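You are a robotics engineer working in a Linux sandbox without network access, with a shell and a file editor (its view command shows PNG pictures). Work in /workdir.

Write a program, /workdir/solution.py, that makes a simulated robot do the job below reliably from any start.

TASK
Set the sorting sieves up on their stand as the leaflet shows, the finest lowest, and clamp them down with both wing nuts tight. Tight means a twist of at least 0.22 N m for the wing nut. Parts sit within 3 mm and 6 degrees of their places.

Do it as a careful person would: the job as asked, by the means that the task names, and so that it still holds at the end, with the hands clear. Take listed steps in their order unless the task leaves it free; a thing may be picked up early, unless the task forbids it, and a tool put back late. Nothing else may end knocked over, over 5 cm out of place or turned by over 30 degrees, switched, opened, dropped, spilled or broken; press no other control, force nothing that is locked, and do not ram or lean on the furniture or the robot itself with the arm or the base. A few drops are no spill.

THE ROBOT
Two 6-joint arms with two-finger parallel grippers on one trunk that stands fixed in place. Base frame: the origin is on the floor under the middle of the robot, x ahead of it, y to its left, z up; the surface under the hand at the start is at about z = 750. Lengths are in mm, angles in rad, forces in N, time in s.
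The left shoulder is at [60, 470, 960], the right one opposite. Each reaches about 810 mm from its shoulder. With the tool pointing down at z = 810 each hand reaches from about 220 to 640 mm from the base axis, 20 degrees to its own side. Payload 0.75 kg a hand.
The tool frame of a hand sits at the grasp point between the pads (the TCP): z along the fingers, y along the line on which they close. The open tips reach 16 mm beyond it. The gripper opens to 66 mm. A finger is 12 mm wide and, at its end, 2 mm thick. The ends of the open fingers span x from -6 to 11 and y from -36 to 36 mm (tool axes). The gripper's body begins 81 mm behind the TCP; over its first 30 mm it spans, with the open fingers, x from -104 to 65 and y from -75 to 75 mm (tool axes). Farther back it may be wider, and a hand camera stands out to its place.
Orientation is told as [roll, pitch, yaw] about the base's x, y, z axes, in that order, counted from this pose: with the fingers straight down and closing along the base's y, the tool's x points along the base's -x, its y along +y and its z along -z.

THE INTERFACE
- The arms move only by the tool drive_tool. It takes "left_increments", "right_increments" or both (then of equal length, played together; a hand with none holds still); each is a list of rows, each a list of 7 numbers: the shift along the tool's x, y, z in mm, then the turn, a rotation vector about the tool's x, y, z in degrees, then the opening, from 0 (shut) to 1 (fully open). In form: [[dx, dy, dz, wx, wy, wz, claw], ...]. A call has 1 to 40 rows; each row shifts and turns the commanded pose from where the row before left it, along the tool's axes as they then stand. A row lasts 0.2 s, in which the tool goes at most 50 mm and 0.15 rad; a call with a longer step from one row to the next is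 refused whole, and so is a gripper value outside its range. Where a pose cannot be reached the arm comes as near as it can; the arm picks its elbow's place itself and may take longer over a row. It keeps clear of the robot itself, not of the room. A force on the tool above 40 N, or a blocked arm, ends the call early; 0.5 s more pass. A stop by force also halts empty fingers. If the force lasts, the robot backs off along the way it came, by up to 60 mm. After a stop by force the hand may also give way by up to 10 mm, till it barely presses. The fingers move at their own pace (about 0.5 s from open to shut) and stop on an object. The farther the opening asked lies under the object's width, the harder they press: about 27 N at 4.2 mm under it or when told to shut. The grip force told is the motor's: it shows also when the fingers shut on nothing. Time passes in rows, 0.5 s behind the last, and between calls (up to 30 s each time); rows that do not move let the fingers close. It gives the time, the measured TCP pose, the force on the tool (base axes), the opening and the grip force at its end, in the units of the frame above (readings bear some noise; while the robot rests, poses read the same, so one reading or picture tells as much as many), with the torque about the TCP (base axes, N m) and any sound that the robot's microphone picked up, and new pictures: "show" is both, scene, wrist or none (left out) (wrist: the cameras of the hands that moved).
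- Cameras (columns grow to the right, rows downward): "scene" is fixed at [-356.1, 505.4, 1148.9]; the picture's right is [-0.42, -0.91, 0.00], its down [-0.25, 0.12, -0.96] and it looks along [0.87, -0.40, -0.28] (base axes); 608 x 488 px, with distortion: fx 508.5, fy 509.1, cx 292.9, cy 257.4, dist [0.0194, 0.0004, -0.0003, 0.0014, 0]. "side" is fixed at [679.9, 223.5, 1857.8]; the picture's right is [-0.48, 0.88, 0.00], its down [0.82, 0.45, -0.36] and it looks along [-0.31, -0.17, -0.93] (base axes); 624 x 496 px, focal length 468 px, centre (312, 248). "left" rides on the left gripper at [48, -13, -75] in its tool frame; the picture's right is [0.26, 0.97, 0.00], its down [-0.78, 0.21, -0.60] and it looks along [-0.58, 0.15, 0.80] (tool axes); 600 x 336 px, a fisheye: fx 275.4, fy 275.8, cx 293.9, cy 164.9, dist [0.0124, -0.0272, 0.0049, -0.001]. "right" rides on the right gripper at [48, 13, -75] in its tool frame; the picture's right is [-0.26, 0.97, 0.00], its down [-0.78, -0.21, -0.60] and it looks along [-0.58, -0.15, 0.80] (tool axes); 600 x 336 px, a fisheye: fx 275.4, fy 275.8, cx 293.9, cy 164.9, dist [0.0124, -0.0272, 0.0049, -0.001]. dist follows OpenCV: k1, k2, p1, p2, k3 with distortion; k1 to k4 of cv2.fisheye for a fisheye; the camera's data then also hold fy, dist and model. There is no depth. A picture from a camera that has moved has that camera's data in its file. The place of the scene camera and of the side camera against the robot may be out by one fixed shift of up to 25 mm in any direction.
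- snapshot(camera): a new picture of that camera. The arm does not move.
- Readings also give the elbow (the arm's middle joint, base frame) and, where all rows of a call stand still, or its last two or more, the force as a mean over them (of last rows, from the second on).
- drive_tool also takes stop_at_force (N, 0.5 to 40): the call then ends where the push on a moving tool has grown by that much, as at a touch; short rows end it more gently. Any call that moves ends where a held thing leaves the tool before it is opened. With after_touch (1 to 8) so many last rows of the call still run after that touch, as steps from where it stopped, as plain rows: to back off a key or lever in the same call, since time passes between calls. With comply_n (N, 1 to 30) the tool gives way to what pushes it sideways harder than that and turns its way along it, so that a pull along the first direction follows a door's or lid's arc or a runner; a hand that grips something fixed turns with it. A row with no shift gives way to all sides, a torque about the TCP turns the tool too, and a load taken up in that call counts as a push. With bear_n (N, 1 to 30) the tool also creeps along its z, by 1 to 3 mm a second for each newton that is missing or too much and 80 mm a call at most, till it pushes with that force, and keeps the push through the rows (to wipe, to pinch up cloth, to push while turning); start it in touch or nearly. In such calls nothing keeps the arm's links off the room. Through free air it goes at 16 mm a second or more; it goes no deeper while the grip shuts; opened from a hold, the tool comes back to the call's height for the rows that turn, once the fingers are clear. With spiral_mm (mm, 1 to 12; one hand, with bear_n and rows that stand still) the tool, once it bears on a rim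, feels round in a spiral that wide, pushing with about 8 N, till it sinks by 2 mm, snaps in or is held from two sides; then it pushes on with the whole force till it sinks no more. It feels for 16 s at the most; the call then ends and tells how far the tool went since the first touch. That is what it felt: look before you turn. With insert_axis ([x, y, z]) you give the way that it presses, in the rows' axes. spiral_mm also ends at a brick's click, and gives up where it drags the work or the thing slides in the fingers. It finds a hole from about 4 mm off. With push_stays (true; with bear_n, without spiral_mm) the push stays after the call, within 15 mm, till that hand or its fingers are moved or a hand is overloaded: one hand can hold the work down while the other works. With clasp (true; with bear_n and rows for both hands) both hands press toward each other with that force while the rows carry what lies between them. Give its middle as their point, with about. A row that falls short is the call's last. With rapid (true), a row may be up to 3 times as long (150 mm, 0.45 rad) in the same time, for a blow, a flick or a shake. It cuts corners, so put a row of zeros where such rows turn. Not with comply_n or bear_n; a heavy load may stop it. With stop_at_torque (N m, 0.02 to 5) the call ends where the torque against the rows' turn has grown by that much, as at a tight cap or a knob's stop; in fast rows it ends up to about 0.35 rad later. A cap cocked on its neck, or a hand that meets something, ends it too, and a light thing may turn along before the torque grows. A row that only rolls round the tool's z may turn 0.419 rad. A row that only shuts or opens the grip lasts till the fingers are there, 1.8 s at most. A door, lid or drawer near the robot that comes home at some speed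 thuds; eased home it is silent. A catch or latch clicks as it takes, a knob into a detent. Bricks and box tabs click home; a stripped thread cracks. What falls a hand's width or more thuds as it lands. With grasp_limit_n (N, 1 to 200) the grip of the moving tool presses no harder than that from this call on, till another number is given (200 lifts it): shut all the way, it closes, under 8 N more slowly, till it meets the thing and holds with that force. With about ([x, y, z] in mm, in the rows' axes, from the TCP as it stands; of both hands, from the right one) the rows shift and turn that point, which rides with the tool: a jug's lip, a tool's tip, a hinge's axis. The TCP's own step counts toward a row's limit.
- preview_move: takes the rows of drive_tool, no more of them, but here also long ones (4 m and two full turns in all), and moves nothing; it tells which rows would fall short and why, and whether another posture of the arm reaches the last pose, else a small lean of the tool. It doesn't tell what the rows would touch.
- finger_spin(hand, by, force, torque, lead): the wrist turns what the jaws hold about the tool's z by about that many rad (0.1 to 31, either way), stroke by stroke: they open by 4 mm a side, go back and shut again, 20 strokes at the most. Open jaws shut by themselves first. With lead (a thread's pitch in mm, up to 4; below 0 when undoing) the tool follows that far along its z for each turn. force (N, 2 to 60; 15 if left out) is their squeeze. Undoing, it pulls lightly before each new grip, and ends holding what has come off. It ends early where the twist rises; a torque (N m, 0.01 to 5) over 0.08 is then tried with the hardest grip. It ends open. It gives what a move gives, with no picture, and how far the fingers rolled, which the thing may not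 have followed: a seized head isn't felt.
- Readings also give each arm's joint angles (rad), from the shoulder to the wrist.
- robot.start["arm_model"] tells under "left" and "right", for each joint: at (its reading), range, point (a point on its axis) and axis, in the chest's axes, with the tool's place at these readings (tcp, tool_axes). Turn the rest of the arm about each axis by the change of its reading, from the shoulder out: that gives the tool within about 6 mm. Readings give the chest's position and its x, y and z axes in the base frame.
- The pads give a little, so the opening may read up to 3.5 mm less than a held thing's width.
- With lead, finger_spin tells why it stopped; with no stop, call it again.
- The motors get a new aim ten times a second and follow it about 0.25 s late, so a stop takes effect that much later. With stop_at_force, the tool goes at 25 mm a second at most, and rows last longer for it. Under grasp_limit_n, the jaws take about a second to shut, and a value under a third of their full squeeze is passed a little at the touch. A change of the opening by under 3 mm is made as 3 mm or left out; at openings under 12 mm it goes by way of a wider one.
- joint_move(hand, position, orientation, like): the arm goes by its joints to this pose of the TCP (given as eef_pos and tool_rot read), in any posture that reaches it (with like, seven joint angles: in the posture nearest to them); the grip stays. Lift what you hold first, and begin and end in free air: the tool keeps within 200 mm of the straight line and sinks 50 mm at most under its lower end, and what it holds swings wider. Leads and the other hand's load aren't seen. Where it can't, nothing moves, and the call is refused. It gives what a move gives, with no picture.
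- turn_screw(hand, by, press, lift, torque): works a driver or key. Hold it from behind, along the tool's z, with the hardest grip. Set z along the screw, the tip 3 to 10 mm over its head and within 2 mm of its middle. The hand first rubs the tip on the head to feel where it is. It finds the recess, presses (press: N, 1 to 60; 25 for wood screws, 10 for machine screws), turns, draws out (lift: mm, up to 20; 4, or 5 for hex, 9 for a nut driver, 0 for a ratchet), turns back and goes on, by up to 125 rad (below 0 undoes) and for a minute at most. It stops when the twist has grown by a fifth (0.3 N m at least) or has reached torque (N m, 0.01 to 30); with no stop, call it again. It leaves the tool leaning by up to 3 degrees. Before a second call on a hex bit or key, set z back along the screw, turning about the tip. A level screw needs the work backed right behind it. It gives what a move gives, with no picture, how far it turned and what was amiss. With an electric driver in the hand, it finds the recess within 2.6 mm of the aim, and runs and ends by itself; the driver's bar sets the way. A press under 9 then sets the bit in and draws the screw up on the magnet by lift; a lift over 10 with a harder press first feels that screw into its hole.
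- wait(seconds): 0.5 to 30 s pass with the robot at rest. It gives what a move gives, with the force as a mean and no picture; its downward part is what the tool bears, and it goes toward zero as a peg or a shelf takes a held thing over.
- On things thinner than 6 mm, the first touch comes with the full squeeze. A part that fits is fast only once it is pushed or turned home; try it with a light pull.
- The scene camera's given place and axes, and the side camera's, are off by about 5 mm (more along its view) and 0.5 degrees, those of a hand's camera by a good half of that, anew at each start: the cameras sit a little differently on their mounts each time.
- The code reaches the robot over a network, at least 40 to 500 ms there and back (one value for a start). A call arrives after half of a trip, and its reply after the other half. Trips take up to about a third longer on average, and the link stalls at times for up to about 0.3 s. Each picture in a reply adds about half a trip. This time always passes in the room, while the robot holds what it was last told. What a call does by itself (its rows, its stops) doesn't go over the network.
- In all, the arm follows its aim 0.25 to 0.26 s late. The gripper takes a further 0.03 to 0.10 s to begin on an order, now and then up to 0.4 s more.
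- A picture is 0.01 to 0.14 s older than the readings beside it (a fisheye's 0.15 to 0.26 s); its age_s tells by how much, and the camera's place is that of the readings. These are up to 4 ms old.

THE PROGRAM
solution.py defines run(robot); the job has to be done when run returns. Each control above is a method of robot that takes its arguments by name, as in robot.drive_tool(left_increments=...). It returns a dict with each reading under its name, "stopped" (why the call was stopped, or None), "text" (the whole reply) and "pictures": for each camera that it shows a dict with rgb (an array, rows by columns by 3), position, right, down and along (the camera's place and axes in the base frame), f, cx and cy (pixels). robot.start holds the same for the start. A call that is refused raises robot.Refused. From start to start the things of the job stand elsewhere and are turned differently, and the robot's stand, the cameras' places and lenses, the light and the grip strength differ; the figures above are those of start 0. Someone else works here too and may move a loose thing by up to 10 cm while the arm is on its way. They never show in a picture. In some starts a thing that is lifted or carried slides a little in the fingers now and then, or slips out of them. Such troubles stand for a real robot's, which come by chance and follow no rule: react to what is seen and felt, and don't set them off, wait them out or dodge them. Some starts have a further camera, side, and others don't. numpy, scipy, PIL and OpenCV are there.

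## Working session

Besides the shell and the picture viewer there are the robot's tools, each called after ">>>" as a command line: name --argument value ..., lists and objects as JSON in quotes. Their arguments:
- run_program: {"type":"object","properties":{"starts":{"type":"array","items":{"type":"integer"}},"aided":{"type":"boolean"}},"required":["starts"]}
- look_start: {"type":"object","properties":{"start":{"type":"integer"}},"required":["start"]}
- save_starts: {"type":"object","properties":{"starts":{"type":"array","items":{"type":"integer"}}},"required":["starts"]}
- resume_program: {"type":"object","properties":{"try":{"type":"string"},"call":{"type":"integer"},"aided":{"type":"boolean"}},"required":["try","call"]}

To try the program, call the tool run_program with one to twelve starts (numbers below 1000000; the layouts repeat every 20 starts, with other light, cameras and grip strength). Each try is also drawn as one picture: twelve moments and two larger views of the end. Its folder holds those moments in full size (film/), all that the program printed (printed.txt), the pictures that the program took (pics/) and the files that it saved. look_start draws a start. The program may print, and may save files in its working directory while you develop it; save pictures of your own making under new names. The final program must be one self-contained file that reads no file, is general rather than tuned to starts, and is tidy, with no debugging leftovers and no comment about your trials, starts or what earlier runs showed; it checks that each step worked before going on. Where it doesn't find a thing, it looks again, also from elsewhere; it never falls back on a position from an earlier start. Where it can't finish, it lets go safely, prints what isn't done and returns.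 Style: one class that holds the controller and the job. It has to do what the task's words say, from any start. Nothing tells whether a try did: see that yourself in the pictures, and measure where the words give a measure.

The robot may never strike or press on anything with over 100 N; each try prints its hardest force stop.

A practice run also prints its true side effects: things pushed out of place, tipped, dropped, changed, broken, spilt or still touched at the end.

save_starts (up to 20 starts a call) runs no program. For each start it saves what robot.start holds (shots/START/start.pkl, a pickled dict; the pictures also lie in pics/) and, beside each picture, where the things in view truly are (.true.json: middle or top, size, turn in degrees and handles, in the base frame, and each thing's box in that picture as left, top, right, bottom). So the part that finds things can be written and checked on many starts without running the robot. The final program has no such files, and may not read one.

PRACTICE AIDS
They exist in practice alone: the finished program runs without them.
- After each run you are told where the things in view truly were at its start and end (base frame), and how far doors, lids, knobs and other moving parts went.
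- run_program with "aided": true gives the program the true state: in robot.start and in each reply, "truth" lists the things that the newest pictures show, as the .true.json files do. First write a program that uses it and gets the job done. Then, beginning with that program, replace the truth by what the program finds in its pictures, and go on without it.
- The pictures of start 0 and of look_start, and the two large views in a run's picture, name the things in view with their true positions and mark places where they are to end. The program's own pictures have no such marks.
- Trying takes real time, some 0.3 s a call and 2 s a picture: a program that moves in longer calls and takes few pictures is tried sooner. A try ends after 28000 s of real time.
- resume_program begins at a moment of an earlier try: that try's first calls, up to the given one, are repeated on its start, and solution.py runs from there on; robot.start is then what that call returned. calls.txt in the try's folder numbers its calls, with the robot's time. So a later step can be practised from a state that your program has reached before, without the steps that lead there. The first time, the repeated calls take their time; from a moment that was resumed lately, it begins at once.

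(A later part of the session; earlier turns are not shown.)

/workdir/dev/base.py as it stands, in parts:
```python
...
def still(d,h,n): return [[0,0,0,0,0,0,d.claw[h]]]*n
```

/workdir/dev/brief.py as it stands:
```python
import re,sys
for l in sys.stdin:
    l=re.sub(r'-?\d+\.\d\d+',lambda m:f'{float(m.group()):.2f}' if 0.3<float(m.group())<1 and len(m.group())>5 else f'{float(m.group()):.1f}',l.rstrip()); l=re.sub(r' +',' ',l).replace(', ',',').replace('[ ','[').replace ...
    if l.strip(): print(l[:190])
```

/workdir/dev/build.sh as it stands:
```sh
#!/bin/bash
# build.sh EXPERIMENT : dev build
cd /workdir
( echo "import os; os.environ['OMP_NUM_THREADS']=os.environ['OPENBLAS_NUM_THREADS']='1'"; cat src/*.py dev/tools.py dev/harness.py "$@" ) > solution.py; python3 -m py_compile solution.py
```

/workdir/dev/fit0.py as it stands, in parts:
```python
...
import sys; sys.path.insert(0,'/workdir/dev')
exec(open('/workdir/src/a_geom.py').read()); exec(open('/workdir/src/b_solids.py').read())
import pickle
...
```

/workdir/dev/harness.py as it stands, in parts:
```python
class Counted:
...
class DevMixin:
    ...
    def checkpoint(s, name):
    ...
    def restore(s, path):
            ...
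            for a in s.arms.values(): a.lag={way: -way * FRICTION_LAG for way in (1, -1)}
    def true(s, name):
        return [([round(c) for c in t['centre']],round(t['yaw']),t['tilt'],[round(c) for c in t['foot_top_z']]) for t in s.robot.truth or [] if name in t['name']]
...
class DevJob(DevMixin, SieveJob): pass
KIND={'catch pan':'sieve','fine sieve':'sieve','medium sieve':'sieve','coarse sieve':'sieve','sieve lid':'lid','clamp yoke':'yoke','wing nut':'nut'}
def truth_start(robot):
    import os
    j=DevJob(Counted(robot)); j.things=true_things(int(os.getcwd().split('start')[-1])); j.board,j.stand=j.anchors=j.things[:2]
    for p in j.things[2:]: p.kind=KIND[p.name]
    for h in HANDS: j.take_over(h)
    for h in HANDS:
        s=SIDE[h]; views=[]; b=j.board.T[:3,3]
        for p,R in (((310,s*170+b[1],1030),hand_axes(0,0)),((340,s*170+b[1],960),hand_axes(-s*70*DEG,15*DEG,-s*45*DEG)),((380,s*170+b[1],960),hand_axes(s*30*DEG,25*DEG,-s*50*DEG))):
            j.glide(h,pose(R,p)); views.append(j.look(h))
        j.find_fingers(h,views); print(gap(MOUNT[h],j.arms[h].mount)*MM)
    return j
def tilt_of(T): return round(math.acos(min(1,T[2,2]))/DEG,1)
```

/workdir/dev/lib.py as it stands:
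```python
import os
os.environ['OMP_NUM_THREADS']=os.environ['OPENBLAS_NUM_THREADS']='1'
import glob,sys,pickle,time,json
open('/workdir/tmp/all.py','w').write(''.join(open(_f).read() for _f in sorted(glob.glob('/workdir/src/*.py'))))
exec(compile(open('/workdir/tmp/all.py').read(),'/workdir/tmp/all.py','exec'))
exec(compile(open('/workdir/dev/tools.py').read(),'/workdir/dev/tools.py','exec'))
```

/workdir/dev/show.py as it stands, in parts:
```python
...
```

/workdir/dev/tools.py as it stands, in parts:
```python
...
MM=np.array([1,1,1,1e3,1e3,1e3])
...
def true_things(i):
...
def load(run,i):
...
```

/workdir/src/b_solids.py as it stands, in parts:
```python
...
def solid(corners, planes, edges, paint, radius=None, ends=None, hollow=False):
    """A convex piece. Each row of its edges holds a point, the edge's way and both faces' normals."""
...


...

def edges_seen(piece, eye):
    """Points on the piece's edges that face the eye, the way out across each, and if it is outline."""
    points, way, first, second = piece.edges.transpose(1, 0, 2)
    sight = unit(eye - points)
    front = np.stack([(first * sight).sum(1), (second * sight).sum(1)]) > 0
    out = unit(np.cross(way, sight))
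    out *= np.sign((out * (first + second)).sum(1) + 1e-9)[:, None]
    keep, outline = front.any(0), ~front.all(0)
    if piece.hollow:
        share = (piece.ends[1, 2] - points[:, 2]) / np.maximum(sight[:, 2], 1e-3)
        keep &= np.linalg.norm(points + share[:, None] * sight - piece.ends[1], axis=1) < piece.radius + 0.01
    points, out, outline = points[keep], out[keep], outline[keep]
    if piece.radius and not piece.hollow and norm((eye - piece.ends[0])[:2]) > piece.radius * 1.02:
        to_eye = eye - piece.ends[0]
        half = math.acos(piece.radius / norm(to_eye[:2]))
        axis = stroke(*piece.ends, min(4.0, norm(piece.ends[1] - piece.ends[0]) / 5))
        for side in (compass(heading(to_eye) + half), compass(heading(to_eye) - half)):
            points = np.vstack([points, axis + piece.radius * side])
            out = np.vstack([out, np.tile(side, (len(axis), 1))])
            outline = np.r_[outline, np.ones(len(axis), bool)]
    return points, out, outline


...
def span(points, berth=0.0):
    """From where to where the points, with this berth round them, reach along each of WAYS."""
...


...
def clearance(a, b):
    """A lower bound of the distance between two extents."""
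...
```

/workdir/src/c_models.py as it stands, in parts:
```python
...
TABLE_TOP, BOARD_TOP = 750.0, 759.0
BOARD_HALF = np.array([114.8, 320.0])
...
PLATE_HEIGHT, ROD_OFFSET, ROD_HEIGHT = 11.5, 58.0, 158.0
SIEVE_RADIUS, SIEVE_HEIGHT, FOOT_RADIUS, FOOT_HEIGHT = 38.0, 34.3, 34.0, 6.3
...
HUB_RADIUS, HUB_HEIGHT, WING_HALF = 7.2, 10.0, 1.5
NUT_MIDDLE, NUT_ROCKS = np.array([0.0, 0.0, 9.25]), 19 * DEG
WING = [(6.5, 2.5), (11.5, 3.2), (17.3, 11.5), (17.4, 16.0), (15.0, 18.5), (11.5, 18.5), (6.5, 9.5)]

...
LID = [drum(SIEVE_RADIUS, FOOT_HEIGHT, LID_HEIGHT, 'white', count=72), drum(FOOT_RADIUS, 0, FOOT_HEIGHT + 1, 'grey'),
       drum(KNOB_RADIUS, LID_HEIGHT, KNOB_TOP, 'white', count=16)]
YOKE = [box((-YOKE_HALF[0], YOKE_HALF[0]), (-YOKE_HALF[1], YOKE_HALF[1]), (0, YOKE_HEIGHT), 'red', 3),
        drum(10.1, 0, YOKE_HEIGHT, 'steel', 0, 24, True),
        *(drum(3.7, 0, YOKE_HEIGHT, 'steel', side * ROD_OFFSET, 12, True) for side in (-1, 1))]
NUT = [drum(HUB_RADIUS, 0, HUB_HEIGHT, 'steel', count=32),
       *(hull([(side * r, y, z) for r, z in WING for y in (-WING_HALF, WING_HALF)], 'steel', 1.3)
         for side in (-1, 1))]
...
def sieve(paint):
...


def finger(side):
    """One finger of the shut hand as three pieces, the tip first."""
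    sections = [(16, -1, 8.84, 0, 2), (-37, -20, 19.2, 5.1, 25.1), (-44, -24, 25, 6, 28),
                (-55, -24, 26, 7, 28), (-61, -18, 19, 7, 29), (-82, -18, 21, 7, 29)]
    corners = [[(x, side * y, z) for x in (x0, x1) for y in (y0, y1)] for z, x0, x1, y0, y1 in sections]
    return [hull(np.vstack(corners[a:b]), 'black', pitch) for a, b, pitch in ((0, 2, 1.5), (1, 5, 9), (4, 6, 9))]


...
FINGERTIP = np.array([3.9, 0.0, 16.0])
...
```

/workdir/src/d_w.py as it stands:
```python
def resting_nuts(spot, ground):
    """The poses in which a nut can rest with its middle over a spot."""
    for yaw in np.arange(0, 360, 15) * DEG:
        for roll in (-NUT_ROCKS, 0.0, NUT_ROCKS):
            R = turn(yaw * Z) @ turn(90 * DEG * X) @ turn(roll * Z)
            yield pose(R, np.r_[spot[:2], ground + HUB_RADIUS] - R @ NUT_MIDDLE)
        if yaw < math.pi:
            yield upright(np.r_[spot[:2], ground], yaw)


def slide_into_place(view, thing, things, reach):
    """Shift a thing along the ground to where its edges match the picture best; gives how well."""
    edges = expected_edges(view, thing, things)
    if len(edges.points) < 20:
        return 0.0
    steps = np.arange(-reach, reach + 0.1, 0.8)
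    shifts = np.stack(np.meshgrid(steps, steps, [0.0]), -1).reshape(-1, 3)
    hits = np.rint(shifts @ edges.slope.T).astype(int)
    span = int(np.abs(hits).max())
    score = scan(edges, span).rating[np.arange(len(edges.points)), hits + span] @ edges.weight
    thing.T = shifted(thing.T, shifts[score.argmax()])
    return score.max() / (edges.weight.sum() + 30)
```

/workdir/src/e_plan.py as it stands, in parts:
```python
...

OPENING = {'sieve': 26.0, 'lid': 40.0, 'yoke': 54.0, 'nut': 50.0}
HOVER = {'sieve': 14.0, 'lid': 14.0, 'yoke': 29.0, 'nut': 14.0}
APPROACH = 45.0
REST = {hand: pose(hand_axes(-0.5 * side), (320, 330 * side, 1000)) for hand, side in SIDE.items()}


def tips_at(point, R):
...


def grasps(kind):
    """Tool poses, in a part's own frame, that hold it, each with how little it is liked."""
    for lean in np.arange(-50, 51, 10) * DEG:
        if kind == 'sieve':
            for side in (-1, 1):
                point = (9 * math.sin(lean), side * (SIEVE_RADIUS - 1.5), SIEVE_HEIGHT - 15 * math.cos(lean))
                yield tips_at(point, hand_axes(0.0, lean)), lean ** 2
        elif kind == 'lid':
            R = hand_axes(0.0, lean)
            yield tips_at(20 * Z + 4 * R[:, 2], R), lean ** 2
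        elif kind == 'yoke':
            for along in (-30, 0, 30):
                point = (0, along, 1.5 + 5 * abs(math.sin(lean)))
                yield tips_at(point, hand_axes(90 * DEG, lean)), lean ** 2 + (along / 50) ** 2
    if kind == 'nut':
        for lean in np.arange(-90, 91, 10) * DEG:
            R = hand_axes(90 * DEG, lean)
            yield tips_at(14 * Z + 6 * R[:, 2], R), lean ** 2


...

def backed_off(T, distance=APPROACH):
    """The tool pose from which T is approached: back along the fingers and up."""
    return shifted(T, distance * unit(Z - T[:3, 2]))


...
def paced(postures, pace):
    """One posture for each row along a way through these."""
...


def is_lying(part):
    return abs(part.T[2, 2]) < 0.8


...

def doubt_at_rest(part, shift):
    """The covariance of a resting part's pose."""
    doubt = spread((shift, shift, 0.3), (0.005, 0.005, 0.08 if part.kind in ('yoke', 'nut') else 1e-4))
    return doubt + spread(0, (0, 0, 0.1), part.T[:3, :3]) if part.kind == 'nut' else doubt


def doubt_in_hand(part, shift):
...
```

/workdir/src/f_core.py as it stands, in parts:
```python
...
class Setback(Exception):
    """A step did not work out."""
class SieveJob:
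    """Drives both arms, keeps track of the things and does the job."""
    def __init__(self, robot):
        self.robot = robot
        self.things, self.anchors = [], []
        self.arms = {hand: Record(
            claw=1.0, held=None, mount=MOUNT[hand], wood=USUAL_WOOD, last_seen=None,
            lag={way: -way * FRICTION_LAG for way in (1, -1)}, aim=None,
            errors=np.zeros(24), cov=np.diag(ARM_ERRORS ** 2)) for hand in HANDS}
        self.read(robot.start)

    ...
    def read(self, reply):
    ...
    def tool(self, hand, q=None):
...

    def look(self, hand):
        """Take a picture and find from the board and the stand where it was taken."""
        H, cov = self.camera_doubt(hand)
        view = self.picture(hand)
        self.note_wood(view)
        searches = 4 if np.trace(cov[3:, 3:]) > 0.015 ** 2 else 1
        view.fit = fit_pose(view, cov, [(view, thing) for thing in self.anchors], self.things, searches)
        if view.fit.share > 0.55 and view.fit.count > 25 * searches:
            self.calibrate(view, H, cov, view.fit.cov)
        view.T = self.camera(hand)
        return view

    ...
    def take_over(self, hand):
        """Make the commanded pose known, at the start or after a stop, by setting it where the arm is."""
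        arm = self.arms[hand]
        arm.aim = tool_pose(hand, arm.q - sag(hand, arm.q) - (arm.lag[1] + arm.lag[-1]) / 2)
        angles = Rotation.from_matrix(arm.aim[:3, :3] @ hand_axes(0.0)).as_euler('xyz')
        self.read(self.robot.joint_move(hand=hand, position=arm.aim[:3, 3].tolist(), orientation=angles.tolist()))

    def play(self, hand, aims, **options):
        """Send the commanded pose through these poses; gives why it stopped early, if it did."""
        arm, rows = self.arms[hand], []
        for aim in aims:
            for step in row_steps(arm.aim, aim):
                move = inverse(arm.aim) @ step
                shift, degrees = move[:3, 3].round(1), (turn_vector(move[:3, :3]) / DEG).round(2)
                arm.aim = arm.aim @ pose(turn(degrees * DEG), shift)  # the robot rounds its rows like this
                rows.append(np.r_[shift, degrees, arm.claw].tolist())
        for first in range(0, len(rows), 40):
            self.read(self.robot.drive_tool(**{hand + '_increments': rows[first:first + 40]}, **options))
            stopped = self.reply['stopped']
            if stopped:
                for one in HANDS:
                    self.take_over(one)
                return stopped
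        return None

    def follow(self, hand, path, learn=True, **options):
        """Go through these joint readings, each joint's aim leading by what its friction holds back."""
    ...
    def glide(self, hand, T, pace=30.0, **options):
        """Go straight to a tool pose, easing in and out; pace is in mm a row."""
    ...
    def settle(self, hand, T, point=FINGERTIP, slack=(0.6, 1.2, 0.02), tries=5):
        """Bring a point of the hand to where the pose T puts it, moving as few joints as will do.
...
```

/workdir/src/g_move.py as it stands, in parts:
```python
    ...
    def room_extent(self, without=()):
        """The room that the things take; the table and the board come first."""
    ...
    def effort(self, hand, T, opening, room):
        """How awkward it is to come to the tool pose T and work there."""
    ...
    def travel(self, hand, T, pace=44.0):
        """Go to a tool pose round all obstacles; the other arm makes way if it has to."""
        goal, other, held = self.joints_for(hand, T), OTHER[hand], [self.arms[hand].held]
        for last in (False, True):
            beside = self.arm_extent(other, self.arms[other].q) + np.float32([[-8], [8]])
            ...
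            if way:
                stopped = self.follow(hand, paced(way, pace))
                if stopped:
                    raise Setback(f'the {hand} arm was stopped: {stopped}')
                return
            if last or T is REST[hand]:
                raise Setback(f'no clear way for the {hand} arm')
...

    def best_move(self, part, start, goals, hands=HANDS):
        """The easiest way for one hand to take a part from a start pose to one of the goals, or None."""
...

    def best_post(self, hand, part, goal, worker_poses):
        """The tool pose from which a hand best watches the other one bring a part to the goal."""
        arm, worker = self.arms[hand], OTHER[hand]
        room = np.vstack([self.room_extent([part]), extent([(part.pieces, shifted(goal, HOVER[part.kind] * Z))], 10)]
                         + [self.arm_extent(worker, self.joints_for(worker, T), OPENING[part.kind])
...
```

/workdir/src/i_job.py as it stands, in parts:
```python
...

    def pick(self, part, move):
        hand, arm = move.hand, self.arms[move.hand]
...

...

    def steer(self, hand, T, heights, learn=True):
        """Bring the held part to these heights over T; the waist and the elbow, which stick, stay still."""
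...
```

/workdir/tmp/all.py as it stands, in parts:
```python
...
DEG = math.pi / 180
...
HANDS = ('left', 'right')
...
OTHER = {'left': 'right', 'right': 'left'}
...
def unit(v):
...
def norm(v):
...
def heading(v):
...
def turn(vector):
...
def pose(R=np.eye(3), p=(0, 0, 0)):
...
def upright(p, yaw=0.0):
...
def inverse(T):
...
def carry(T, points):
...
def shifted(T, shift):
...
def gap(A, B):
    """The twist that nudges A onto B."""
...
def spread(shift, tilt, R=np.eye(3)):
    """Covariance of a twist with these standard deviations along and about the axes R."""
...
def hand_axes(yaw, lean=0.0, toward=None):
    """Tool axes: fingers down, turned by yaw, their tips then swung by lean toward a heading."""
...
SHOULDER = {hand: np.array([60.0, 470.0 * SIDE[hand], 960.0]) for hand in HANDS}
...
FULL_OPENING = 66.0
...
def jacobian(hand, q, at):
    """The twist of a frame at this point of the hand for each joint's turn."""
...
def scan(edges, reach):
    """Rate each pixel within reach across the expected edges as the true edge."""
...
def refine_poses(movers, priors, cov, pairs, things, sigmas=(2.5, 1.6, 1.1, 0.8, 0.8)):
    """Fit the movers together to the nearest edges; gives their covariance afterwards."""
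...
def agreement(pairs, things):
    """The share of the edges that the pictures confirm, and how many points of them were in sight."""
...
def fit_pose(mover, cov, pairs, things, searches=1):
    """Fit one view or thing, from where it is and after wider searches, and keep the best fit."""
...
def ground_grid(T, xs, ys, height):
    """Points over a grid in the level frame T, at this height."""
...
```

```bash
cd /workdir; python3 - <<'E'
import re
def sub(f,a,b):
    s=open(f).read(); assert s.count(a)==1,(f,a,s.count(a)); open(f,'w').write(s.replace(a,b))
open('dev/ed.py','w').write('''def sub(f,a,b):
    f='/workdir/'+(f if '/' in f else 'src/'+f); s=open(f).read(); assert s.count(a)==1,(f,a,s.count(a)); open(f,'w').write(s.replace(a,b))
def cut(f,a,b,new):
    """replace from the start of a up to the start of b"""
    f='/workdir/'+(f if '/' in f else 'src/'+f); s=open(f).read(); assert s.count(a)==1,(f,a,s.count(a)); i=s.index(a); k=s.index(b,i+1) if b else len(s); open(f,'w').write(s[:i]+new+s[k:])
''')
E
cp -r src src_v1; python3 - <<'E'
exec(open('/workdir/dev/ed.py').read())
sub('b_solids.py','def edges_seen(','''def moved(piece, T):
    """A copy of the piece at an upright pose."""
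    normals, edges = piece.planes[:, :3] @ T[:3, :3].T, piece.edges @ T[:3, :3].T
    edges[:, 0] += T[:3, 3]
    return solid(carry(T, piece.corners), np.c_[normals, piece.planes[:, 3] - normals @ T[:3, 3]], edges,
                 piece.paint, piece.radius, carry(T, piece.ends) if piece.radius else None, piece.hollow)


def lowest(pieces, T):
    return min(carry(T, piece.corners)[:, 2].min() for piece in pieces)


def edges_seen(''')
sub('c_models.py',"NUT_MIDDLE, NUT_ROCKS = np.array([0.0, 0.0, 9.25]), 19 * DEG\n","NUT_MIDDLE, WING_TIP = np.array([0.0, 0.0, 9.25]), np.array([17.4, 0.0, 13.75])\nNUT_ROCKS, NUT_TIPS = 19 * DEG, 34 * DEG  # a lying nut rests on its hub and one wing, or both\n")
cut('d_w.py','def resting_nuts','def slide_into_place','''def resting(pieces, R, spot, ground, middle=(0, 0, 0)):
    """The pose of a part with these axes that touches the ground with its middle over a spot."""
    T = pose(R, np.r_[spot[:2], 0] - R @ middle)
    return shifted(T, (ground - lowest(pieces, T)) * Z)


def resting_nuts(spot, ground):
    """The poses in which a nut can rest over a spot."""
    for yaw in np.arange(0, 360, 15) * DEG:
        for tip, rock in ((0, -NUT_ROCKS), (0, 0), (0, NUT_ROCKS), (NUT_TIPS, 0), (-90 * DEG, 0)):
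            if tip >= 0 or yaw < math.pi:
                yield resting(NUT, turn(yaw * Z) @ turn((90 * DEG + tip) * X) @ turn(rock * Z), spot, ground, NUT_MIDDLE)


''')
sub('d_w.py',"""    span = int(np.abs(hits).max())
    score = scan(edges, span).rating[np.arange(len(edges.points)), hits + span] @ edges.weight""","""    widest = int(np.abs(hits).max())
    score = scan(edges, widest).rating[np.arange(len(edges.points)), hits + widest] @ edges.weight""")
cut('e_plan.py',"OPENING = {",'APPROACH','''OPENING = {'sieve': 26.0, 'lid': 40.0, 'yoke': 54.0, 'nut': 44.0}
HELD_WIDTH = {'sieve': (0.6, 6.0), 'lid': (12.0, 20.0), 'yoke': (27.0, 35.0), 'nut': (29.0, 37.0)}
''')
cut('e_plan.py','def grasps(','def backed_off','''def is_lying(T):
    return T[2, 2] < 0.8


def wing_tip_grasps(T):
    """Grasps of a lying nut: the fingertips' lower corners go past its wing tips down to the ground."""
    down = unit(-T[2, :3] * [0, 1, 1])
    low_tip = min(carry(T, [(side * (WING_TIP[0] + 2), 0, WING_TIP[2]) for side in (-1, 1)])[:, 2])
    depth = min(5.0, 1.0 + low_tip - lowest(NUT, T))
    for lean, flip in itertools.product(np.arange(-180, 180, 7.5) * DEG, (0, math.pi)):
        R = hand_axes(90 * DEG, lean) @ turn(flip * Z)
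        if R[:, 2] @ down > 0.65:
            corner = 4.5 * math.tanh(3 * R[:, 0] @ down) * R[:, 0]
            yield tips_at(WING_TIP[2] * Z + depth * down - corner, R), (R[:, 0] @ down) ** 2


def grasps(part):
    """Tool poses, in a part's own frame, that hold it, each with how little it is liked."""
    if part.kind == 'nut' and is_lying(part.T):
        yield from wing_tip_grasps(part.T)
        return
    for lean in np.arange(-50, 51, 10) * DEG:
        R = hand_axes(90 * DEG if part.kind in ('yoke', 'nut') else 0.0, lean)
        if part.kind == 'sieve':
            for side in (-1, 1):
                point = (9 * math.sin(lean), side * (SIEVE_RADIUS - 1.5), SIEVE_HEIGHT - 15 * math.cos(lean))
                yield tips_at(point, R), lean ** 2
        elif part.kind == 'lid':
            yield tips_at(20 * Z + 4 * R[:, 2], R), lean ** 2
        elif part.kind == 'yoke':
            for along in (-30, 0, 30):
                yield tips_at((0, along, 1.5 + 5 * abs(math.sin(lean))), R), lean ** 2 + (along / 50) ** 2
        else:
            yield tips_at(WING_TIP[2] * Z + 6 * R[:, 2], R), lean ** 2


def turned_about(T, count=24):
    """T turned about its own z in so many even steps."""
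    return [T @ upright((0, 0, 0), 2 * math.pi * k / count) for k in range(count)]


def alike(part):
    """The poses that a part may as well be taken to have."""
    return turned_about(part.T, 24 if part.kind in ('sieve', 'lid') else 1 if is_lying(part.T) else 2)


def parking_poses(part, spot, tilts):
    """Poses in which to let go of a part on the board, each with how little it is liked."""
    return [(resting(part.pieces, turn(yaw * Z) @ turn(tilt * X), spot, BOARD_TOP), 2 * math.sin(2 * tilt) ** 2)
            for tilt in tilts for yaw in np.arange(0, 360, 20) * DEG]


''')
cut('e_plan.py','def is_lying(part)','def doubt_at_rest','')
cut('g_move.py','    def best_move(','    def best_post','''    def best_move(self, part, goals):
        """The easiest way for one hand to take a part to one of the (pose, dislike) goals, or None."""
        room, best = self.room_extent([part]), Record(effort=math.inf)
        starts = [(T, 0.0) for T in alike(part)]
        for hand, (grasp, total) in itertools.product(HANDS, sorted(grasps(part), key=lambda one: one[1])):
            chosen = []
            for poses in (starts, goals):
                if total < best.effort:
                    efforts = [dislike + self.effort(hand, T @ grasp, OPENING[part.kind], room)
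                               if total + dislike < best.effort else math.inf for T, dislike in poses]
                    total += min(efforts)
                    chosen.append(poses[int(np.argmin(efforts))][0])
            if total < best.effort:
                best = Record(effort=total, hand=hand, grasp=grasp, start=chosen[0], goal=chosen[1])
        return best if best.effort < math.inf else None

    def free_spots(self, part, near):
        """Free spots on the board, well apart, the nearest first."""
        radius = max(norm(corner) for piece in part.pieces for corner in piece.corners)
        room, found = self.room_extent([part])[2:], []
        grid = ground_grid(self.board.T, *(np.arange(radius + 25 - half, half - radius - 25, 15) for half in BOARD_HALF),
                           BOARD_TOP + 5).reshape(-1, 3)
        for spot in sorted(grid, key=lambda spot: norm((spot - near)[:2])):
            if all(norm(spot - other) > 55 for other in found) and clearance(span(spot[None], radius), room) > 35:
                found.append(spot)
        return found[:6]

    def relay_move(self, part):
        """A move to another spot of the board that makes the part easier to take on from there."""
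        if is_lying(part.T):
            spots = self.free_spots(part, 0.7 * part.T[:3, 3] + 0.3 * BETWEEN_HANDS)
            choices = [parking_poses(part, spot, np.arange(-24, 25, 8) * DEG) for spot in spots[:3]]
            choices += [[(T, 3 * (1 + T[0, 2])) for T, _ in parking_poses(part, spot, (-90 * DEG, 90 * DEG))] for spot in spots]
        else:
            choices = [parking_poses(part, spot, [0.0]) for spot in self.free_spots(part, BETWEEN_HANDS)]
        for goals in choices:
            move = self.best_move(part, goals)
            if move:
                return move
        raise Setback(f'no way to take the {part.name}')

''')
sub('g_move.py',"shifted(goal, HOVER[part.kind] * Z))], 10)]","shifted(goal, up * Z)) for up in (0, 30)], 18)]")
sub('e_plan.py',"APPROACH = 45.0\n","APPROACH = 45.0\nBETWEEN_HANDS = np.array([370.0, 0.0, BOARD_TOP])\n")
cut('f_core.py',"        self.read(self.robot.joint_move(","    def play(",'''        try:
            self.read(self.robot.joint_move(hand=hand, position=arm.aim[:3, 3].tolist(), orientation=angles.tolist()))
        except self.robot.Refused:
            print(f'the {hand} arm keeps its aim')

''')
sub('f_core.py',"""                    self.take_over(one)
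                return stopped
""","""                    self.take_over(one)
                if 'stop_at_torque' not in options:
                    raise Setback(f'the {hand} arm was stopped: {stopped}')
                return stopped
""")
sub('g_move.py',"""                stopped = self.follow(hand, paced(way, pace))
                if stopped:
                    raise Setback(f'the {hand} arm was stopped: {stopped}')
                return""","""                self.follow(hand, paced(way, pace))
                return""")
cut('f_core.py',"    def look(self, hand):","        H, cov",'''    def look(self, hand, anchors=None):
        """Take a picture and find where it was taken from the board and the stand, or from these anchors."""
''')
sub('f_core.py',"for thing in self.anchors], self.things, searches)","for thing in anchors or self.things[:2]], self.things, searches)")
sub('f_core.py',"self.things, self.anchors = [], []","self.things = []")
cut('i_job.py','    def pick(','    def steer(','''    def confirm(self, hand, part, doubt):
        """Look whether a part still rests where it was, and just where."""
        before = part.T
        fit = fit_pose(part, doubt_at_rest(part, doubt), [(self.look(hand), part)], self.things, 2)
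        if fit.share < 0.4:
            part.T = before
            raise Setback(f'the {part.name} is no longer where it was')

    def check_grip(self, hand, part):
        low, high = HELD_WIDTH[part.kind]
        if not low < self.arms[hand].opening < high:
            raise Setback(f'the {hand} hand has no hold of the {part.name}')

    def pick(self, part, move):
        hand, arm, part.T = move.hand, self.arms[move.hand], move.start
        arm.claw = 1.0
        self.travel(hand, backed_off(part.T @ move.grasp))
        self.confirm(hand, part, 3)
        arm.claw = OPENING[part.kind] / FULL_OPENING
        self.glide(hand, backed_off(part.T @ move.grasp, 9 if part.kind == 'nut' else 22), 15)
        self.confirm(hand, part, 1)
        T = part.T @ move.grasp
        self.settle(hand, backed_off(T, 5), slack=(1.2, 1.5, 0.04), tries=2)
        self.steer(hand, pose(p=FINGERTIP), T @ pose(p=FINGERTIP), [2.5, 1, 0, 0], learn=False)
        self.fingers(hand, 0, grasp_limit_n=10 if is_lying(part.T) else 200)
        self.check_grip(hand, part)
        arm.held, arm.grip = part, inverse(self.tool(hand)) @ part.T
        arm.grip[1, 3] = inverse(move.grasp)[1, 3]
        self.glide(hand, shifted(T, 32 * Z), 15)
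        self.check_grip(hand, part)

    def release(self, hand):
        """Take the load off the arm, open the fingers and draw them back."""
        arm = self.arms[hand]
        part, arm.held = arm.held, None
        self.follow(hand, [arm.q], learn=False)
        part.T = self.tool(hand) @ arm.grip
        self.fingers(hand, OPENING[part.kind])
        self.glide(hand, backed_off(self.tool(hand)))

    def set_down(self, hand, T):
        """Put the held part on the board, with the tool turned as at T and over it."""
        arm = self.arms[hand]
        self.travel(hand, shifted(T, 25 * Z))
        self.measure(hand, [hand], 2.5)
        T = shifted(T, (BOARD_TOP - lowest(arm.held.pieces, T @ arm.grip)) * Z)
        self.glide(hand, shifted(T, 6 * Z), 15)
        self.steer(hand, arm.grip, T @ arm.grip, [3, 1, -0.5, -1], learn=False)
        self.release(hand)

    # ------------------------------------------------------------ putting a part in its place

    def refit(self, thing, doubt, views, searches=3):
        """Fit a thing to the views, and then the views and the thing together."""
        prior = thing.T
        fit = fit_pose(thing, doubt, [(view, thing) for view in views], self.things, searches)
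        seen = self.things[:2] if thing is self.stand else self.things[:2] + [thing]
        refine_poses([thing] + views, [prior] + [view.T for view in views],
                     block_diag(doubt, *[spread(1, 0.004)] * len(views)), list(itertools.product(views, seen)), self.things)
        return fit

    def track_stand(self, hands, doubt=2.0):
        """See where the stand has got to, which is loose on the board; gives the views."""
        views = [self.look(hand, [self.board]) for hand in hands]
        self.refit(self.stand, spread((doubt, doubt, 0.01), (1e-4, 1e-4, doubt / 70)), views, 2)
        return views

    def measure(self, hand, watchers, doubt):
        """See with these hands' cameras how the held part sits in the fingers."""
        arm = self.arms[hand]
        part = arm.held
        self.check_grip(hand, part)
        part.T = prior = self.tool(hand) @ arm.grip
        views = [self.look(one) for one in watchers]
        for wider in (doubt, 8):
            part.T = prior
            if self.refit(part, doubt_in_hand(part, wider), views).share > 0.5:
                break
        arm.grip = inverse(self.tool(hand)) @ part.T

''')
cut('i_job.py','    def steer(',None,'''    def steer(self, hand, grip, T, heights, learn=True):
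        """Bring a frame of the hand to these heights over T; gives the height that it got to.

        The waist and the elbow, which stick and slip, stay still."""
        arm, nimble = self.arms[hand], [1, 3, 4, 5]
        here = self.tool(hand) @ grip
        keyed = arm.held and arm.held.kind == 'yoke'
        scale = 1 / np.array([0.3, 0.3, 0.3, 0.03, 0.03, 0.005 if keyed else 0.1])
        J = jacobian(hand, arm.q, here[:3, 3])[:, nimble] * scale[:, None]
        path = np.tile(arm.q, (len(heights), 1))
        for q, height in zip(path, heights):
            q[nimble] += np.linalg.lstsq(J, gap(here, shifted(T, height * Z)) * scale, rcond=None)[0]
        self.follow(hand, list(path), learn=learn)
        return gap(T, self.tool(hand) @ grip)[2]

    def insert(self, hand, goal, post):
        """Lower the held part into its seat; where it lands on the rim, lift it and try again."""
        arm, mouth = self.arms[hand], self.arms[hand].held.mouth
        entry = shifted(goal, self.stand.T[:3, :3] @ self.stack_offset) if arm.held.kind in ('sieve', 'lid') else goal
        self.travel(hand, shifted(goal, (mouth + 12) * Z) @ inverse(arm.grip))
        if norm(gap(self.tool(OTHER[hand]), post)[:3]) > 20:
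            self.travel(OTHER[hand], post)
        self.measure(hand, HANDS, 3.5)
        self.glide(hand, shifted(entry, (mouth + 6) * Z) @ inverse(arm.grip))
        for attempt in range(10):
            if attempt % 2 == 0:
                self.measure(hand, HANDS, 1.2)
            self.steer(hand, arm.grip, entry, mouth + np.array([6, 6, 4, 2.5, 2.5]))
            height = self.steer(hand, arm.grip, entry, mouth + np.arange(1.5, -4, -1), learn=False)
            if height < mouth - 2:
                height = self.steer(hand, arm.grip, goal, np.linspace(mouth - 4, -1.5, 3 + int(mouth / 4)), learn=False)
                self.measure(hand, HANDS, 1.5)
                if standing_proud(arm.held, goal) < arm.held.slack:
                    return self.release(hand)
            self.steer(hand, arm.grip, entry, np.linspace(height + 2, mouth + 6, 3 + int(mouth / 4)))
        raise Setback(f'the {arm.held.name} does not go into its place')

    def seats(self, part):
        """The poses in which a part may go onto the stand, each with how little it is liked."""
        sides = [side for side in (-1, 1) if side not in self.nuts] if part.kind == 'nut' else [0]
        return [(T, 0.0) for side in sides for T in turned_about(
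            self.stand.T @ pose(p=(0, side * ROD_OFFSET, part.height)), 2 if part.kind == 'yoke' else 24)]

    def accept(self, part, goal):
        """Check that a part has stayed in its seat, and count it to the stand from now on."""
        seat = inverse(self.stand.T) @ goal
        views = self.track_stand(HANDS)
        part.T = self.stand.T @ seat
        fit = self.refit(part, doubt_in_hand(part, 2), views)
        local = inverse(self.stand.T) @ part.T
        offset = (local[:3, 3] - seat[:3, 3]) * [1, 1, 0]
        if fit.share < 0.4 or norm(offset) > 2.8 or standing_proud(part, self.stand.T @ seat) > 2.2:
            raise Setback(f'the {part.name} does not sit in its place')
        if part.kind == 'nut':
            self.nuts[int(np.sign(seat[1, 3]))] = part
        else:
            self.stack_offset = offset
            seated = upright(seat[:3, 3] + offset, heading(local[:3, 0]))
            self.stand.pieces = self.stand.pieces + [moved(piece, seated) for piece in part.pieces]
            self.things = [thing for thing in self.things if thing is not part]

    def advance(self, part):
        """Take a part one move nearer to its seat; tells whether it is there."""
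        move = None if is_lying(part.T) else self.best_move(part, self.seats(part))
        if not move:
            move = self.relay_move(part)
            self.pick(part, move)
            self.set_down(move.hand, move.goal @ move.grasp)
            if part.kind == 'nut':
                self.find_nut(part, carry(part.T, NUT_MIDDLE), BOARD_TOP, [self.look(move.hand)])
            return False
        watcher, T = OTHER[move.hand], move.goal @ move.grasp
        post = self.best_post(watcher, part, move.goal, [T, backed_off(T), move.start @ move.grasp])
        self.arms[watcher].claw = 1.0
        self.travel(watcher, post)
        self.look(watcher)
        self.pick(part, move)
        self.insert(move.hand, move.goal, post)
        self.accept(part, move.goal)
        return True
''')
open('/workdir/src/e_plan.py','a').write('''def standing_proud(part, seat):
    """How far the highest point of a part's foot stands over its seat."""
    radius = max(norm(corner[:2]) for corner in part.pieces[0].corners)
    return part.T[2, 3] - seat[2, 3] + min(radius, SIEVE_RADIUS) * norm(part.T[:2, 2])


''')
sub('c_models.py','def finger(side):','''def kit():
    """The parts in the order in which they go on, as the leaflet shows it.

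    height is that of the seat over the stand's foot, mouth how far over the seat the part is first
    guided, and slack how far over the seat it may be let go."""
    rows = [('catch pan', 'sieve', sieve('grey'), 12.4, 4.6, 2.5), ('fine sieve', 'sieve', sieve('green'), 40.4, 6.3, 3.0),
            ('medium sieve', 'sieve', sieve('yellow'), 68.4, 6.3, 3.0), ('coarse sieve', 'sieve', sieve('blue'), 96.4, 6.3, 3.0),
            ('sieve lid', 'lid', LID, 124.4, 6.3, 3.0), ('clamp yoke', 'yoke', YOKE, 134.5, 23.5, 8.0)]
    rows += [('wing nut', 'nut', NUT, 150.75, 7.25, 3.0)] * 2
    return [Record(**dict(zip(('name', 'kind', 'pieces', 'height', 'mouth', 'slack'), row))) for row in rows]


def finger(side):''')
# harness
sub('dev/harness.py',"    def true(s, name):","""        if not hasattr(s,'nuts'):
            s.nuts={}; s.stack_offset=np.zeros(3); K={p.name:p for p in kit()}
            for p in s.things[2:]: vars(p).update(vars(K[p.name]))
            for p in s.anchors[2:]:
                L=inverse(s.stand.T)@p.T
                if p.kind=='nut': s.nuts[int(np.sign(L[1,3]))]=p
                else:
                    s.stand.pieces=s.stand.pieces+[moved(x,upright([L[0,3],L[1,3],p.height],heading(L[:3,0]))) for x in p.pieces]; s.things=[t for t in s.things if t is not p]
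    def near_true(s,p): return sorted(s.true(p.name),key=lambda t:norm(t[0]-p.T[:3,3]))[:1]
    def refit(s, thing, *a, **k):
        T0=thing.T; f=super().refit(thing,*a,**k); print('  refit',sys._getframe(1).f_code.co_name,(gap(T0,thing.T)*MM).round(1),f'{f.share:.2f}/{f.count}',thing.T[:3,3].round(1),tilt_of(thing.T),s.near_true(thing)); return f
    def confirm(s, hand, part, doubt):
        T0=part.T; super().confirm(hand,part,doubt); print('  confirm',(gap(T0,part.T)*MM).round(1),'%.2f/%d'%agreement([(s.arms[hand].view,part)],s.things),s.near_true(part))
    def steer(s, hand, grip, T, heights, **k):
        r=super().steer(hand,grip,T,heights,**k); print('  steer',round(heights[-1],1),(gap(T,s.tool(hand)@grip)*MM).round(1),s.arms[hand].force.round()); return r
    def fingers(s, hand, *a, **k):
        super().fingers(hand,*a,**k); print('  fingers',a,s.arms[hand].opening,s.reply[hand+'_grasp_force'])
    def pick(s, part, move):
        print('PICK',part.name,move.hand,'eff %.2f'%move.effort,'lean',180-tilt_of(move.start@move.grasp),180-tilt_of(move.goal@move.grasp),'to',move.goal[:3,3].round(),tilt_of(move.goal)); super().pick(part,move); print('  picked',s.near_true(part))
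    def find_nut(s, nut, *a):
        f=super().find_nut(nut,*a); print('  NUT %.2f/%d'%(f.share,f.count),carry(nut.T,NUT_MIDDLE).round(1),round(heading(nut.T[:3,0])/DEG),nut.T[2,:3],s.near_true(nut)); return f
    def true(s, name):""")
sub('dev/harness.py',"    for p in j.things[2:]: p.kind=KIND[p.name]\n","    K={p.name:p for p in kit()}; j.nuts={}; j.stack_offset=np.zeros(3)\n    for p in j.things[2:]: vars(p).update(vars(K[p.name]))\n")
E
cat > tmp/t_nut.py <<'E'
exec(open('/workdir/dev/lib.py').read())
for i in eval(sys.argv[1]):
    st=pickle.load(open(f'/workdir/shots/{i}/start.pkl','rb'))
    j=SieveJob(Record(start=st,snapshot=lambda camera:st)); j.things=true_things(i); j.board,j.stand=j.things[:2]; j.nuts={}
    K={p.name:p for p in kit()}
    for p in j.things[2:]:
        vars(p).update(vars(K[p.name]))
        if p.kind!='nut': j.stand.pieces=j.stand.pieces+[moved(x,upright([0,0,p.height])) for x in p.pieces]
    j.things=j.things[:2]+[p for p in j.things[2:] if p.kind=='nut']
    print('start',i,j.stand.T[:2,3])
    for p in j.things[2:]:
        T0=p.T; t=p.truth
        for f in (0,math.pi):
          for rock in (-1,1):
            p.T=resting(NUT,turn((t['yaw']*DEG+f)*Z)@turn(90*DEG*X)@turn(rock*NUT_ROCKS*Z),t['centre'],759 if t['foot_top_z'][0]>755 else 750,NUT_MIDDLE); t0=time.time()
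            try: m=j.relay_move(p); print('  ',t['centre'][:2],round(heading(p.T[:3,2])/DEG),m.hand,'eff %.2f'%m.effort,'lean %.0f %.0f'%(180-tilt_of(m.start@m.grasp),180-tilt_of(m.goal@m.grasp)),m.goal[:2,3].round(),tilt_of(m.goal),'%.1fs'%(time.time()-t0))
            except Setback as e: print('  ',t['centre'][:2],round(heading(p.T[:3,2])/DEG),'NONE')
        p.T=T0
E
echo "def tilt_of(T): return round(math.acos(max(-1,min(1,T[2,2])))/DEG,1)" >> dev/tools.py; sed -i '$d' dev/harness.py; tail -2 dev/harness.py; python3 tmp/t_nut.py "[19,8,14]"
```

```text
        j.find_fingers(h,views); print(gap(MOUNT[h],j.arms[h].mount)*MM)
    return j
start 19 [475. -20.]
   [485.0, -160.0] -180 right eff 2.60 lean 24 51 [ 464. -171.] 24.0 0.1s
   [485.0, -160.0] -180 right eff 1.11 lean 41 52 [ 464. -171.] 0.0 0.1s
   [485.0, -160.0] 0 right eff 5.80 lean 41 38 [ 449. -171.] 90.0 0.1s
   [485.0, -160.0] 0 NONE
   [393.0, -245.0] -32 right eff 1.85 lean 29 44 [ 374. -171.] 24.0 0.3s
   [393.0, -245.0] -32 right eff 1.85 lean 24 51 [ 374. -171.] 24.0 0.3s
   [393.0, -245.0] 148 right eff 1.66 lean 35 52 [ 389. -171.] 8.0 0.3s
   [393.0, -245.0] 148 right eff 0.72 lean 41 44 [ 389. -171.] 8.0 0.5s
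start 8 [575. -20.]
   [515.0, -280.0] -171 right eff 1.61 lean 29 60 [ 474. -201.] 8.0 0.1s
   [515.0, -280.0] -171 right eff 0.84 lean 35 52 [ 474. -201.] 8.0 0.2s
   [515.0, -280.0] 9 right eff 2.26 lean 24 51 [ 459. -201.] 24.0 0.2s
   [515.0, -280.0] 9 right eff 0.51 lean 24 15 [ 459. -201.] 90.0 0.2s
   [440.0, -300.0] -171 right eff 1.72 lean 24 59 [ 459. -216.] 16.0 0.2s
   [440.0, -300.0] -171 right eff 0.93 lean 35 52 [ 459. -216.] 8.0 0.3s
   [440.0, -300.0] 9 right eff 1.06 lean 29 60 [ 459. -216.] 8.0 0.3s
   [440.0, -300.0] 9 right eff 1.09 lean 29 60 [ 459. -216.] 8.0 0.2s
start 14 [575.  30.]
   [586.0, 156.0] 6 left eff 0.83 lean 20 8 [459. 104.] 90.0 0.3s
   [586.0, 156.0] 6 NONE
   [586.0, 156.0] -174 NONE
   [586.0, 156.0] -174 left eff 1.56 lean 29 60 [474. 149.] 8.0 0.2s
   [400.0, -224.0] -150 right eff 1.46 lean 24 59 [ 459. -151.] 16.0 0.2s
   [400.0, -224.0] -150 right eff 1.28 lean 29 60 [ 459. -151.] 8.0 0.2s
   [400.0, -224.0] 30 right eff 0.91 lean 35 52 [ 459. -166.] 8.0 0.2s
   [400.0, -224.0] 30 right eff 0.82 lean 35 52 [ 459. -166.] 8.0 0.2s
```

```bash
cd /workdir; python3 - <<'E'
exec(open('/workdir/dev/ed.py').read())
cut('e_plan.py','def wing_tip_grasps','def grasps(','''def wing_tip_grasps(T):
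    """Grasps of a lying nut: the fingertips' lower corners go past its wing tips down to the ground."""
    down = unit(-T[2, :3] * [0, 1, 1])
    low_tip = WING_TIP * [-1.12 * np.sign(T[2, 0]), 1, 1]
    depth = min(5.0, 1.0 + carry(T, low_tip)[2] - lowest(NUT, T))
    for lean, flip, share in itertools.product(np.arange(-180, 180, 7.5) * DEG, (0, math.pi), (0.15, 0.55, 1.0)):
        R = hand_axes(90 * DEG, lean) @ turn(flip * Z)
        if R[:, 2] @ down > 0.65:
            levelling = share * np.cross(down, -T[2, :3])
            grasp = tips_at(WING_TIP[2] * Z + depth * down - 4.5 * math.tanh(3 * R[:, 0] @ down) * R[:, 0], R)
            yield pose(turn(levelling), low_tip) @ shifted(grasp, -low_tip), (R[:, 0] @ down) ** 2 + 40 * levelling @ levelling


''')
E
python3 tmp/t_nut.py "range(20)" > tmp/o.txt; grep -c . tmp/o.txt; grep -E "NONE|start|eff [4-9]" tmp/o.txt | grep -B1 -v start
cat > dev/e14.py <<'E'
def run(robot):
  try:
    j=DevJob(Counted(robot)); j.restore('/workdir/runs/015_start19/ck_231.pkl')
    for k in HANDS: j.take_over(k)
    p=[t for t in j.things[2:] if t.T[2,3]<800][0]; c=np.array([392,-247,766.]); h='right'; j.arms[h].claw=1.
    R=hand_axes(heading(c-SHOULDER[h]),15*DEG); j.travel(h,pose(R,c-R@[-10,0,75])); j.find_nut(p,c,759,[j.look(h)]); j.checkpoint('a')
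    for k in range(4):
        done=j.advance(p); j.checkpoint(f'b{k}')
        if done: break
  except Exception: traceback.print_exc(file=sys.stdout)
  print(' '*3000)
E
dev/build.sh dev/e14.py
```

```text
180
start 1 [575.  80.]
   [454.0, -89.0] 30 right eff 5.33 lean 12 59 [459. -71.] 24.0 0.4s
start 2 [475. -20.]
   [498.0, -176.0] -53 NONE
   [498.0, -176.0] -53 NONE
   [498.0, -176.0] 127 NONE
--
start 4 [575.  30.]
   [639.0, 202.0] -33 NONE
--
start 7 [525. -70.]
   [443.0, -80.0] 59 right eff 5.54 lean 47 45 [409. -56.] 90.0 0.5s
--
start 9 [475. -20.]
   [378.0, -310.0] -17 right eff 4.05 lean 12 59 [ 374. -216.] 24.0 0.3s
--
start 12 [475. -20.]
   [295.0, -286.0] 101 right eff 6.63 lean 15 52 [ 359. -126.] 24.0 0.4s
start 13 [ 425. -120.]
   [435.0, -260.0] -180 right eff 4.50 lean 17 52 [ 414. -271.] 24.0 0.1s
   [435.0, -260.0] 0 right eff 7.45 lean 47 45 [ 414. -271.] 90.0 0.7s
   [435.0, -260.0] 0 right eff 9.61 lean 38 41 [ 414. -271.] 90.0 0.4s
start 14 [575.  30.]
   [586.0, 156.0] 6 left eff 5.89 lean 46 46 [459. 104.] 90.0 0.3s
   [586.0, 156.0] -174 left eff 5.46 lean 45 45 [474. 149.] 0.0 0.2s
start 15 [475. -20.]
   [452.0, -138.0] -100 right eff 5.56 lean 38 45 [359. -96.] 8.0 0.3s
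   [452.0, -138.0] 80 right eff 6.00 lean 30 35 [ 404. -156.] 90.0 0.4s
--
start 17 [475. -70.]
   [498.0, -196.0] -158 right eff 7.86 lean 22 45 [ 464. -221.] 24.0 0.1s
   [498.0, -196.0] 22 right eff 5.80 lean 40 38 [ 449. -221.] 90.0 0.4s
   [498.0, -196.0] 22 NONE
   [332.0, -351.0] -115 right eff 5.88 lean 30 52 [ 359. -236.] 8.0 1.1s
start 18 [475. -20.]
   [480.0, -191.0] -8 right eff 4.26 lean 40 38 [ 434. -171.] 90.0 0.8s
start 19 [475. -20.]
   [485.0, -160.0] 0 right eff 5.71 lean 40 38 [ 449. -171.] 90.0 0.6s
```

>>> resume_program --try "015_start19" --call 231 --aided true

```text
start 19: the program ran to its end; ended at 388 s after 11 calls; force stops 0; side effects: sv nut1 is still touched; picture: runs/025_start19/film.png
truly, at the start (base frame, mm): catch pan middle [480.0, -275.0, 776.0], turned -90.0 degrees; fine sieve middle [375.0, 125.0, 776.0], turned -65.0 degrees; medium sieve middle [335.0, -161.0, 776.0], turned 87.0 degrees; coarse sieve middle [480.0, 235.0, 776.0], turned -15.0 degrees; sieve lid middle [329.0, 253.0, 774.0], turned 100.0 degrees; clamp yoke middle [360.0, -20.0, 764.0], turned -90.0 degrees; wing nut middle [485.0, -160.0, 768.0], turned -90.0 degrees; wing nut middle [393.0, -245.0, 766.0], turned 58.0 degrees; sieve board middle [425.0, -20.0, 754.0], turned -90.0 degrees; sieve stand middle [475.0, -20.0, 838.0], turned -90.0 degrees; cord lock barrel middle [595.0, 61.0, 758.0], turned 119.0 degrees; cord lock plunger middle [583.0, 120.0, 754.0], turned 10.0 degrees; cord lock barrel middle [602.0, 87.0, 758.0], turned -33.0 degrees; cord lock plunger middle [584.0, 142.0, 754.0], turned -132.0 degrees; cord lock barrel middle [608.0, 45.0, 758.0], turned 121.0 degrees; cord lock barrel middle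 [616.0, 69.0, 758.0], turned 16.0 degrees
truly, at the end (base frame, mm): catch pan middle [474.0, -20.0, 789.0], turned -49.0 degrees; fine sieve middle [475.0, -20.0, 817.0], turned 37.0 degrees; medium sieve middle [475.0, -20.0, 844.0], turned -79.0 degrees; coarse sieve middle [476.0, -20.0, 872.0], turned 13.0 degrees; sieve lid middle [475.0, -20.0, 898.0], turned -65.0 degrees; clamp yoke middle [476.0, -19.0, 899.0], turned -90.0 degrees; wing nut middle [475.0, 38.0, 919.0], turned -15.0 degrees; wing nut middle [395.0, -240.0, 768.0], turned 67.0 degrees; sieve stand middle [475.0, -20.0, 838.0], turned -90.0 degrees; sieve board middle [425.0, -20.0, 754.0], turned -90.0 degrees; cord lock plunger middle [577.0, 62.0, 754.0], turned -98.0 degrees; cord lock plunger middle [586.0, 96.0, 754.0], turned 163.0 degrees; cord lock plunger middle [585.0, 75.0, 754.0], turned -100.0 degrees; cord lock plunger middle [583.0, 120.0, 754.0], turned 10.0 degrees; cord lock barrel middle [595.0, 61.0, 758.0], turned 119.0 degrees; cord lock plunger middle [584.0, 142.0, 754.0], turned -132.0 degrees
```

```bash
cd /workdir; python3 dev/brief.py < runs/025_start19/printed.txt; ls runs/025_start19/v; python3 dev/show.py 025 "range(0,300)" 3 4 nut1 60
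```

```text
 look#84 c235 t375 right run 0.8/145 [0. 0.5 -0.7 -0.3 0.8 -2.5]
 NUT 0.9/114 [391.8 -247.5 766.2] 59 [0.3 1.0 0.] [([392,-247,766],58,90,[754,779])]
CHECKPOINT a 235
PICK wing nut right eff 1.7 lean 26.1 43.5 to [374. -171. 762.] 24.0
 look#85 c237 t381 right confirm 0.7/524 [-0.5 -0.3 1. 2.3 2.7 2.3]
 confirm [0.2 -0.2 0. 40.8 -25.3 -2.] 0.8/112 [([392,-247,766],58,90,[754,779])]
 look#86 c239 t383 right confirm 0.7/489 [0.2 -0. -0.1 -0.4 0.4 -0.4]
 confirm [0.3 0.5 0. -8.7 5.5 -8.2] 0.7/116 [([392,-247,766],58,90,[754,779])]
 steer 0 [2.2 0.8 4.1 25.8 -0.8 -7.6] [-1. -1. 9.]
 fingers (0,) 18.5 8.3
Traceback (most recent call last):
 File "solution.py",line 1426,in run
 done=j.advance(p); j.checkpoint(f'b{k}')
 File "solution.py",line 1283,in advance
 self.pick(part,move)
 ~~~~~~~~~^^^^^^^^^^^^
 File "solution.py",line 1398,in pick
 print('PICK',part.name,move.hand,'eff %.2f'%move.effort,'lean',180-tilt_of(move.start@move.grasp),180-tilt_of(move.goal@move.grasp),'to',move.goal[:3,3].round(),tilt_of(move.goal)); super()
 ~~~~~~~~~~~~^^^^^^^^^^^
 File "solution.py",line 1162,in pick
 self.check_grip(hand,part)
 ~~~~~~~~~~~~~~~^^^^^^^^^^^^
 File "solution.py",line 1148,in check_grip
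 raise Setback(f'the {hand} hand has no hold of the {part.name}')
<run_path>.Setback: the right hand has no hold of the wing nut
084.pkl
085.pkl
086.pkl
```

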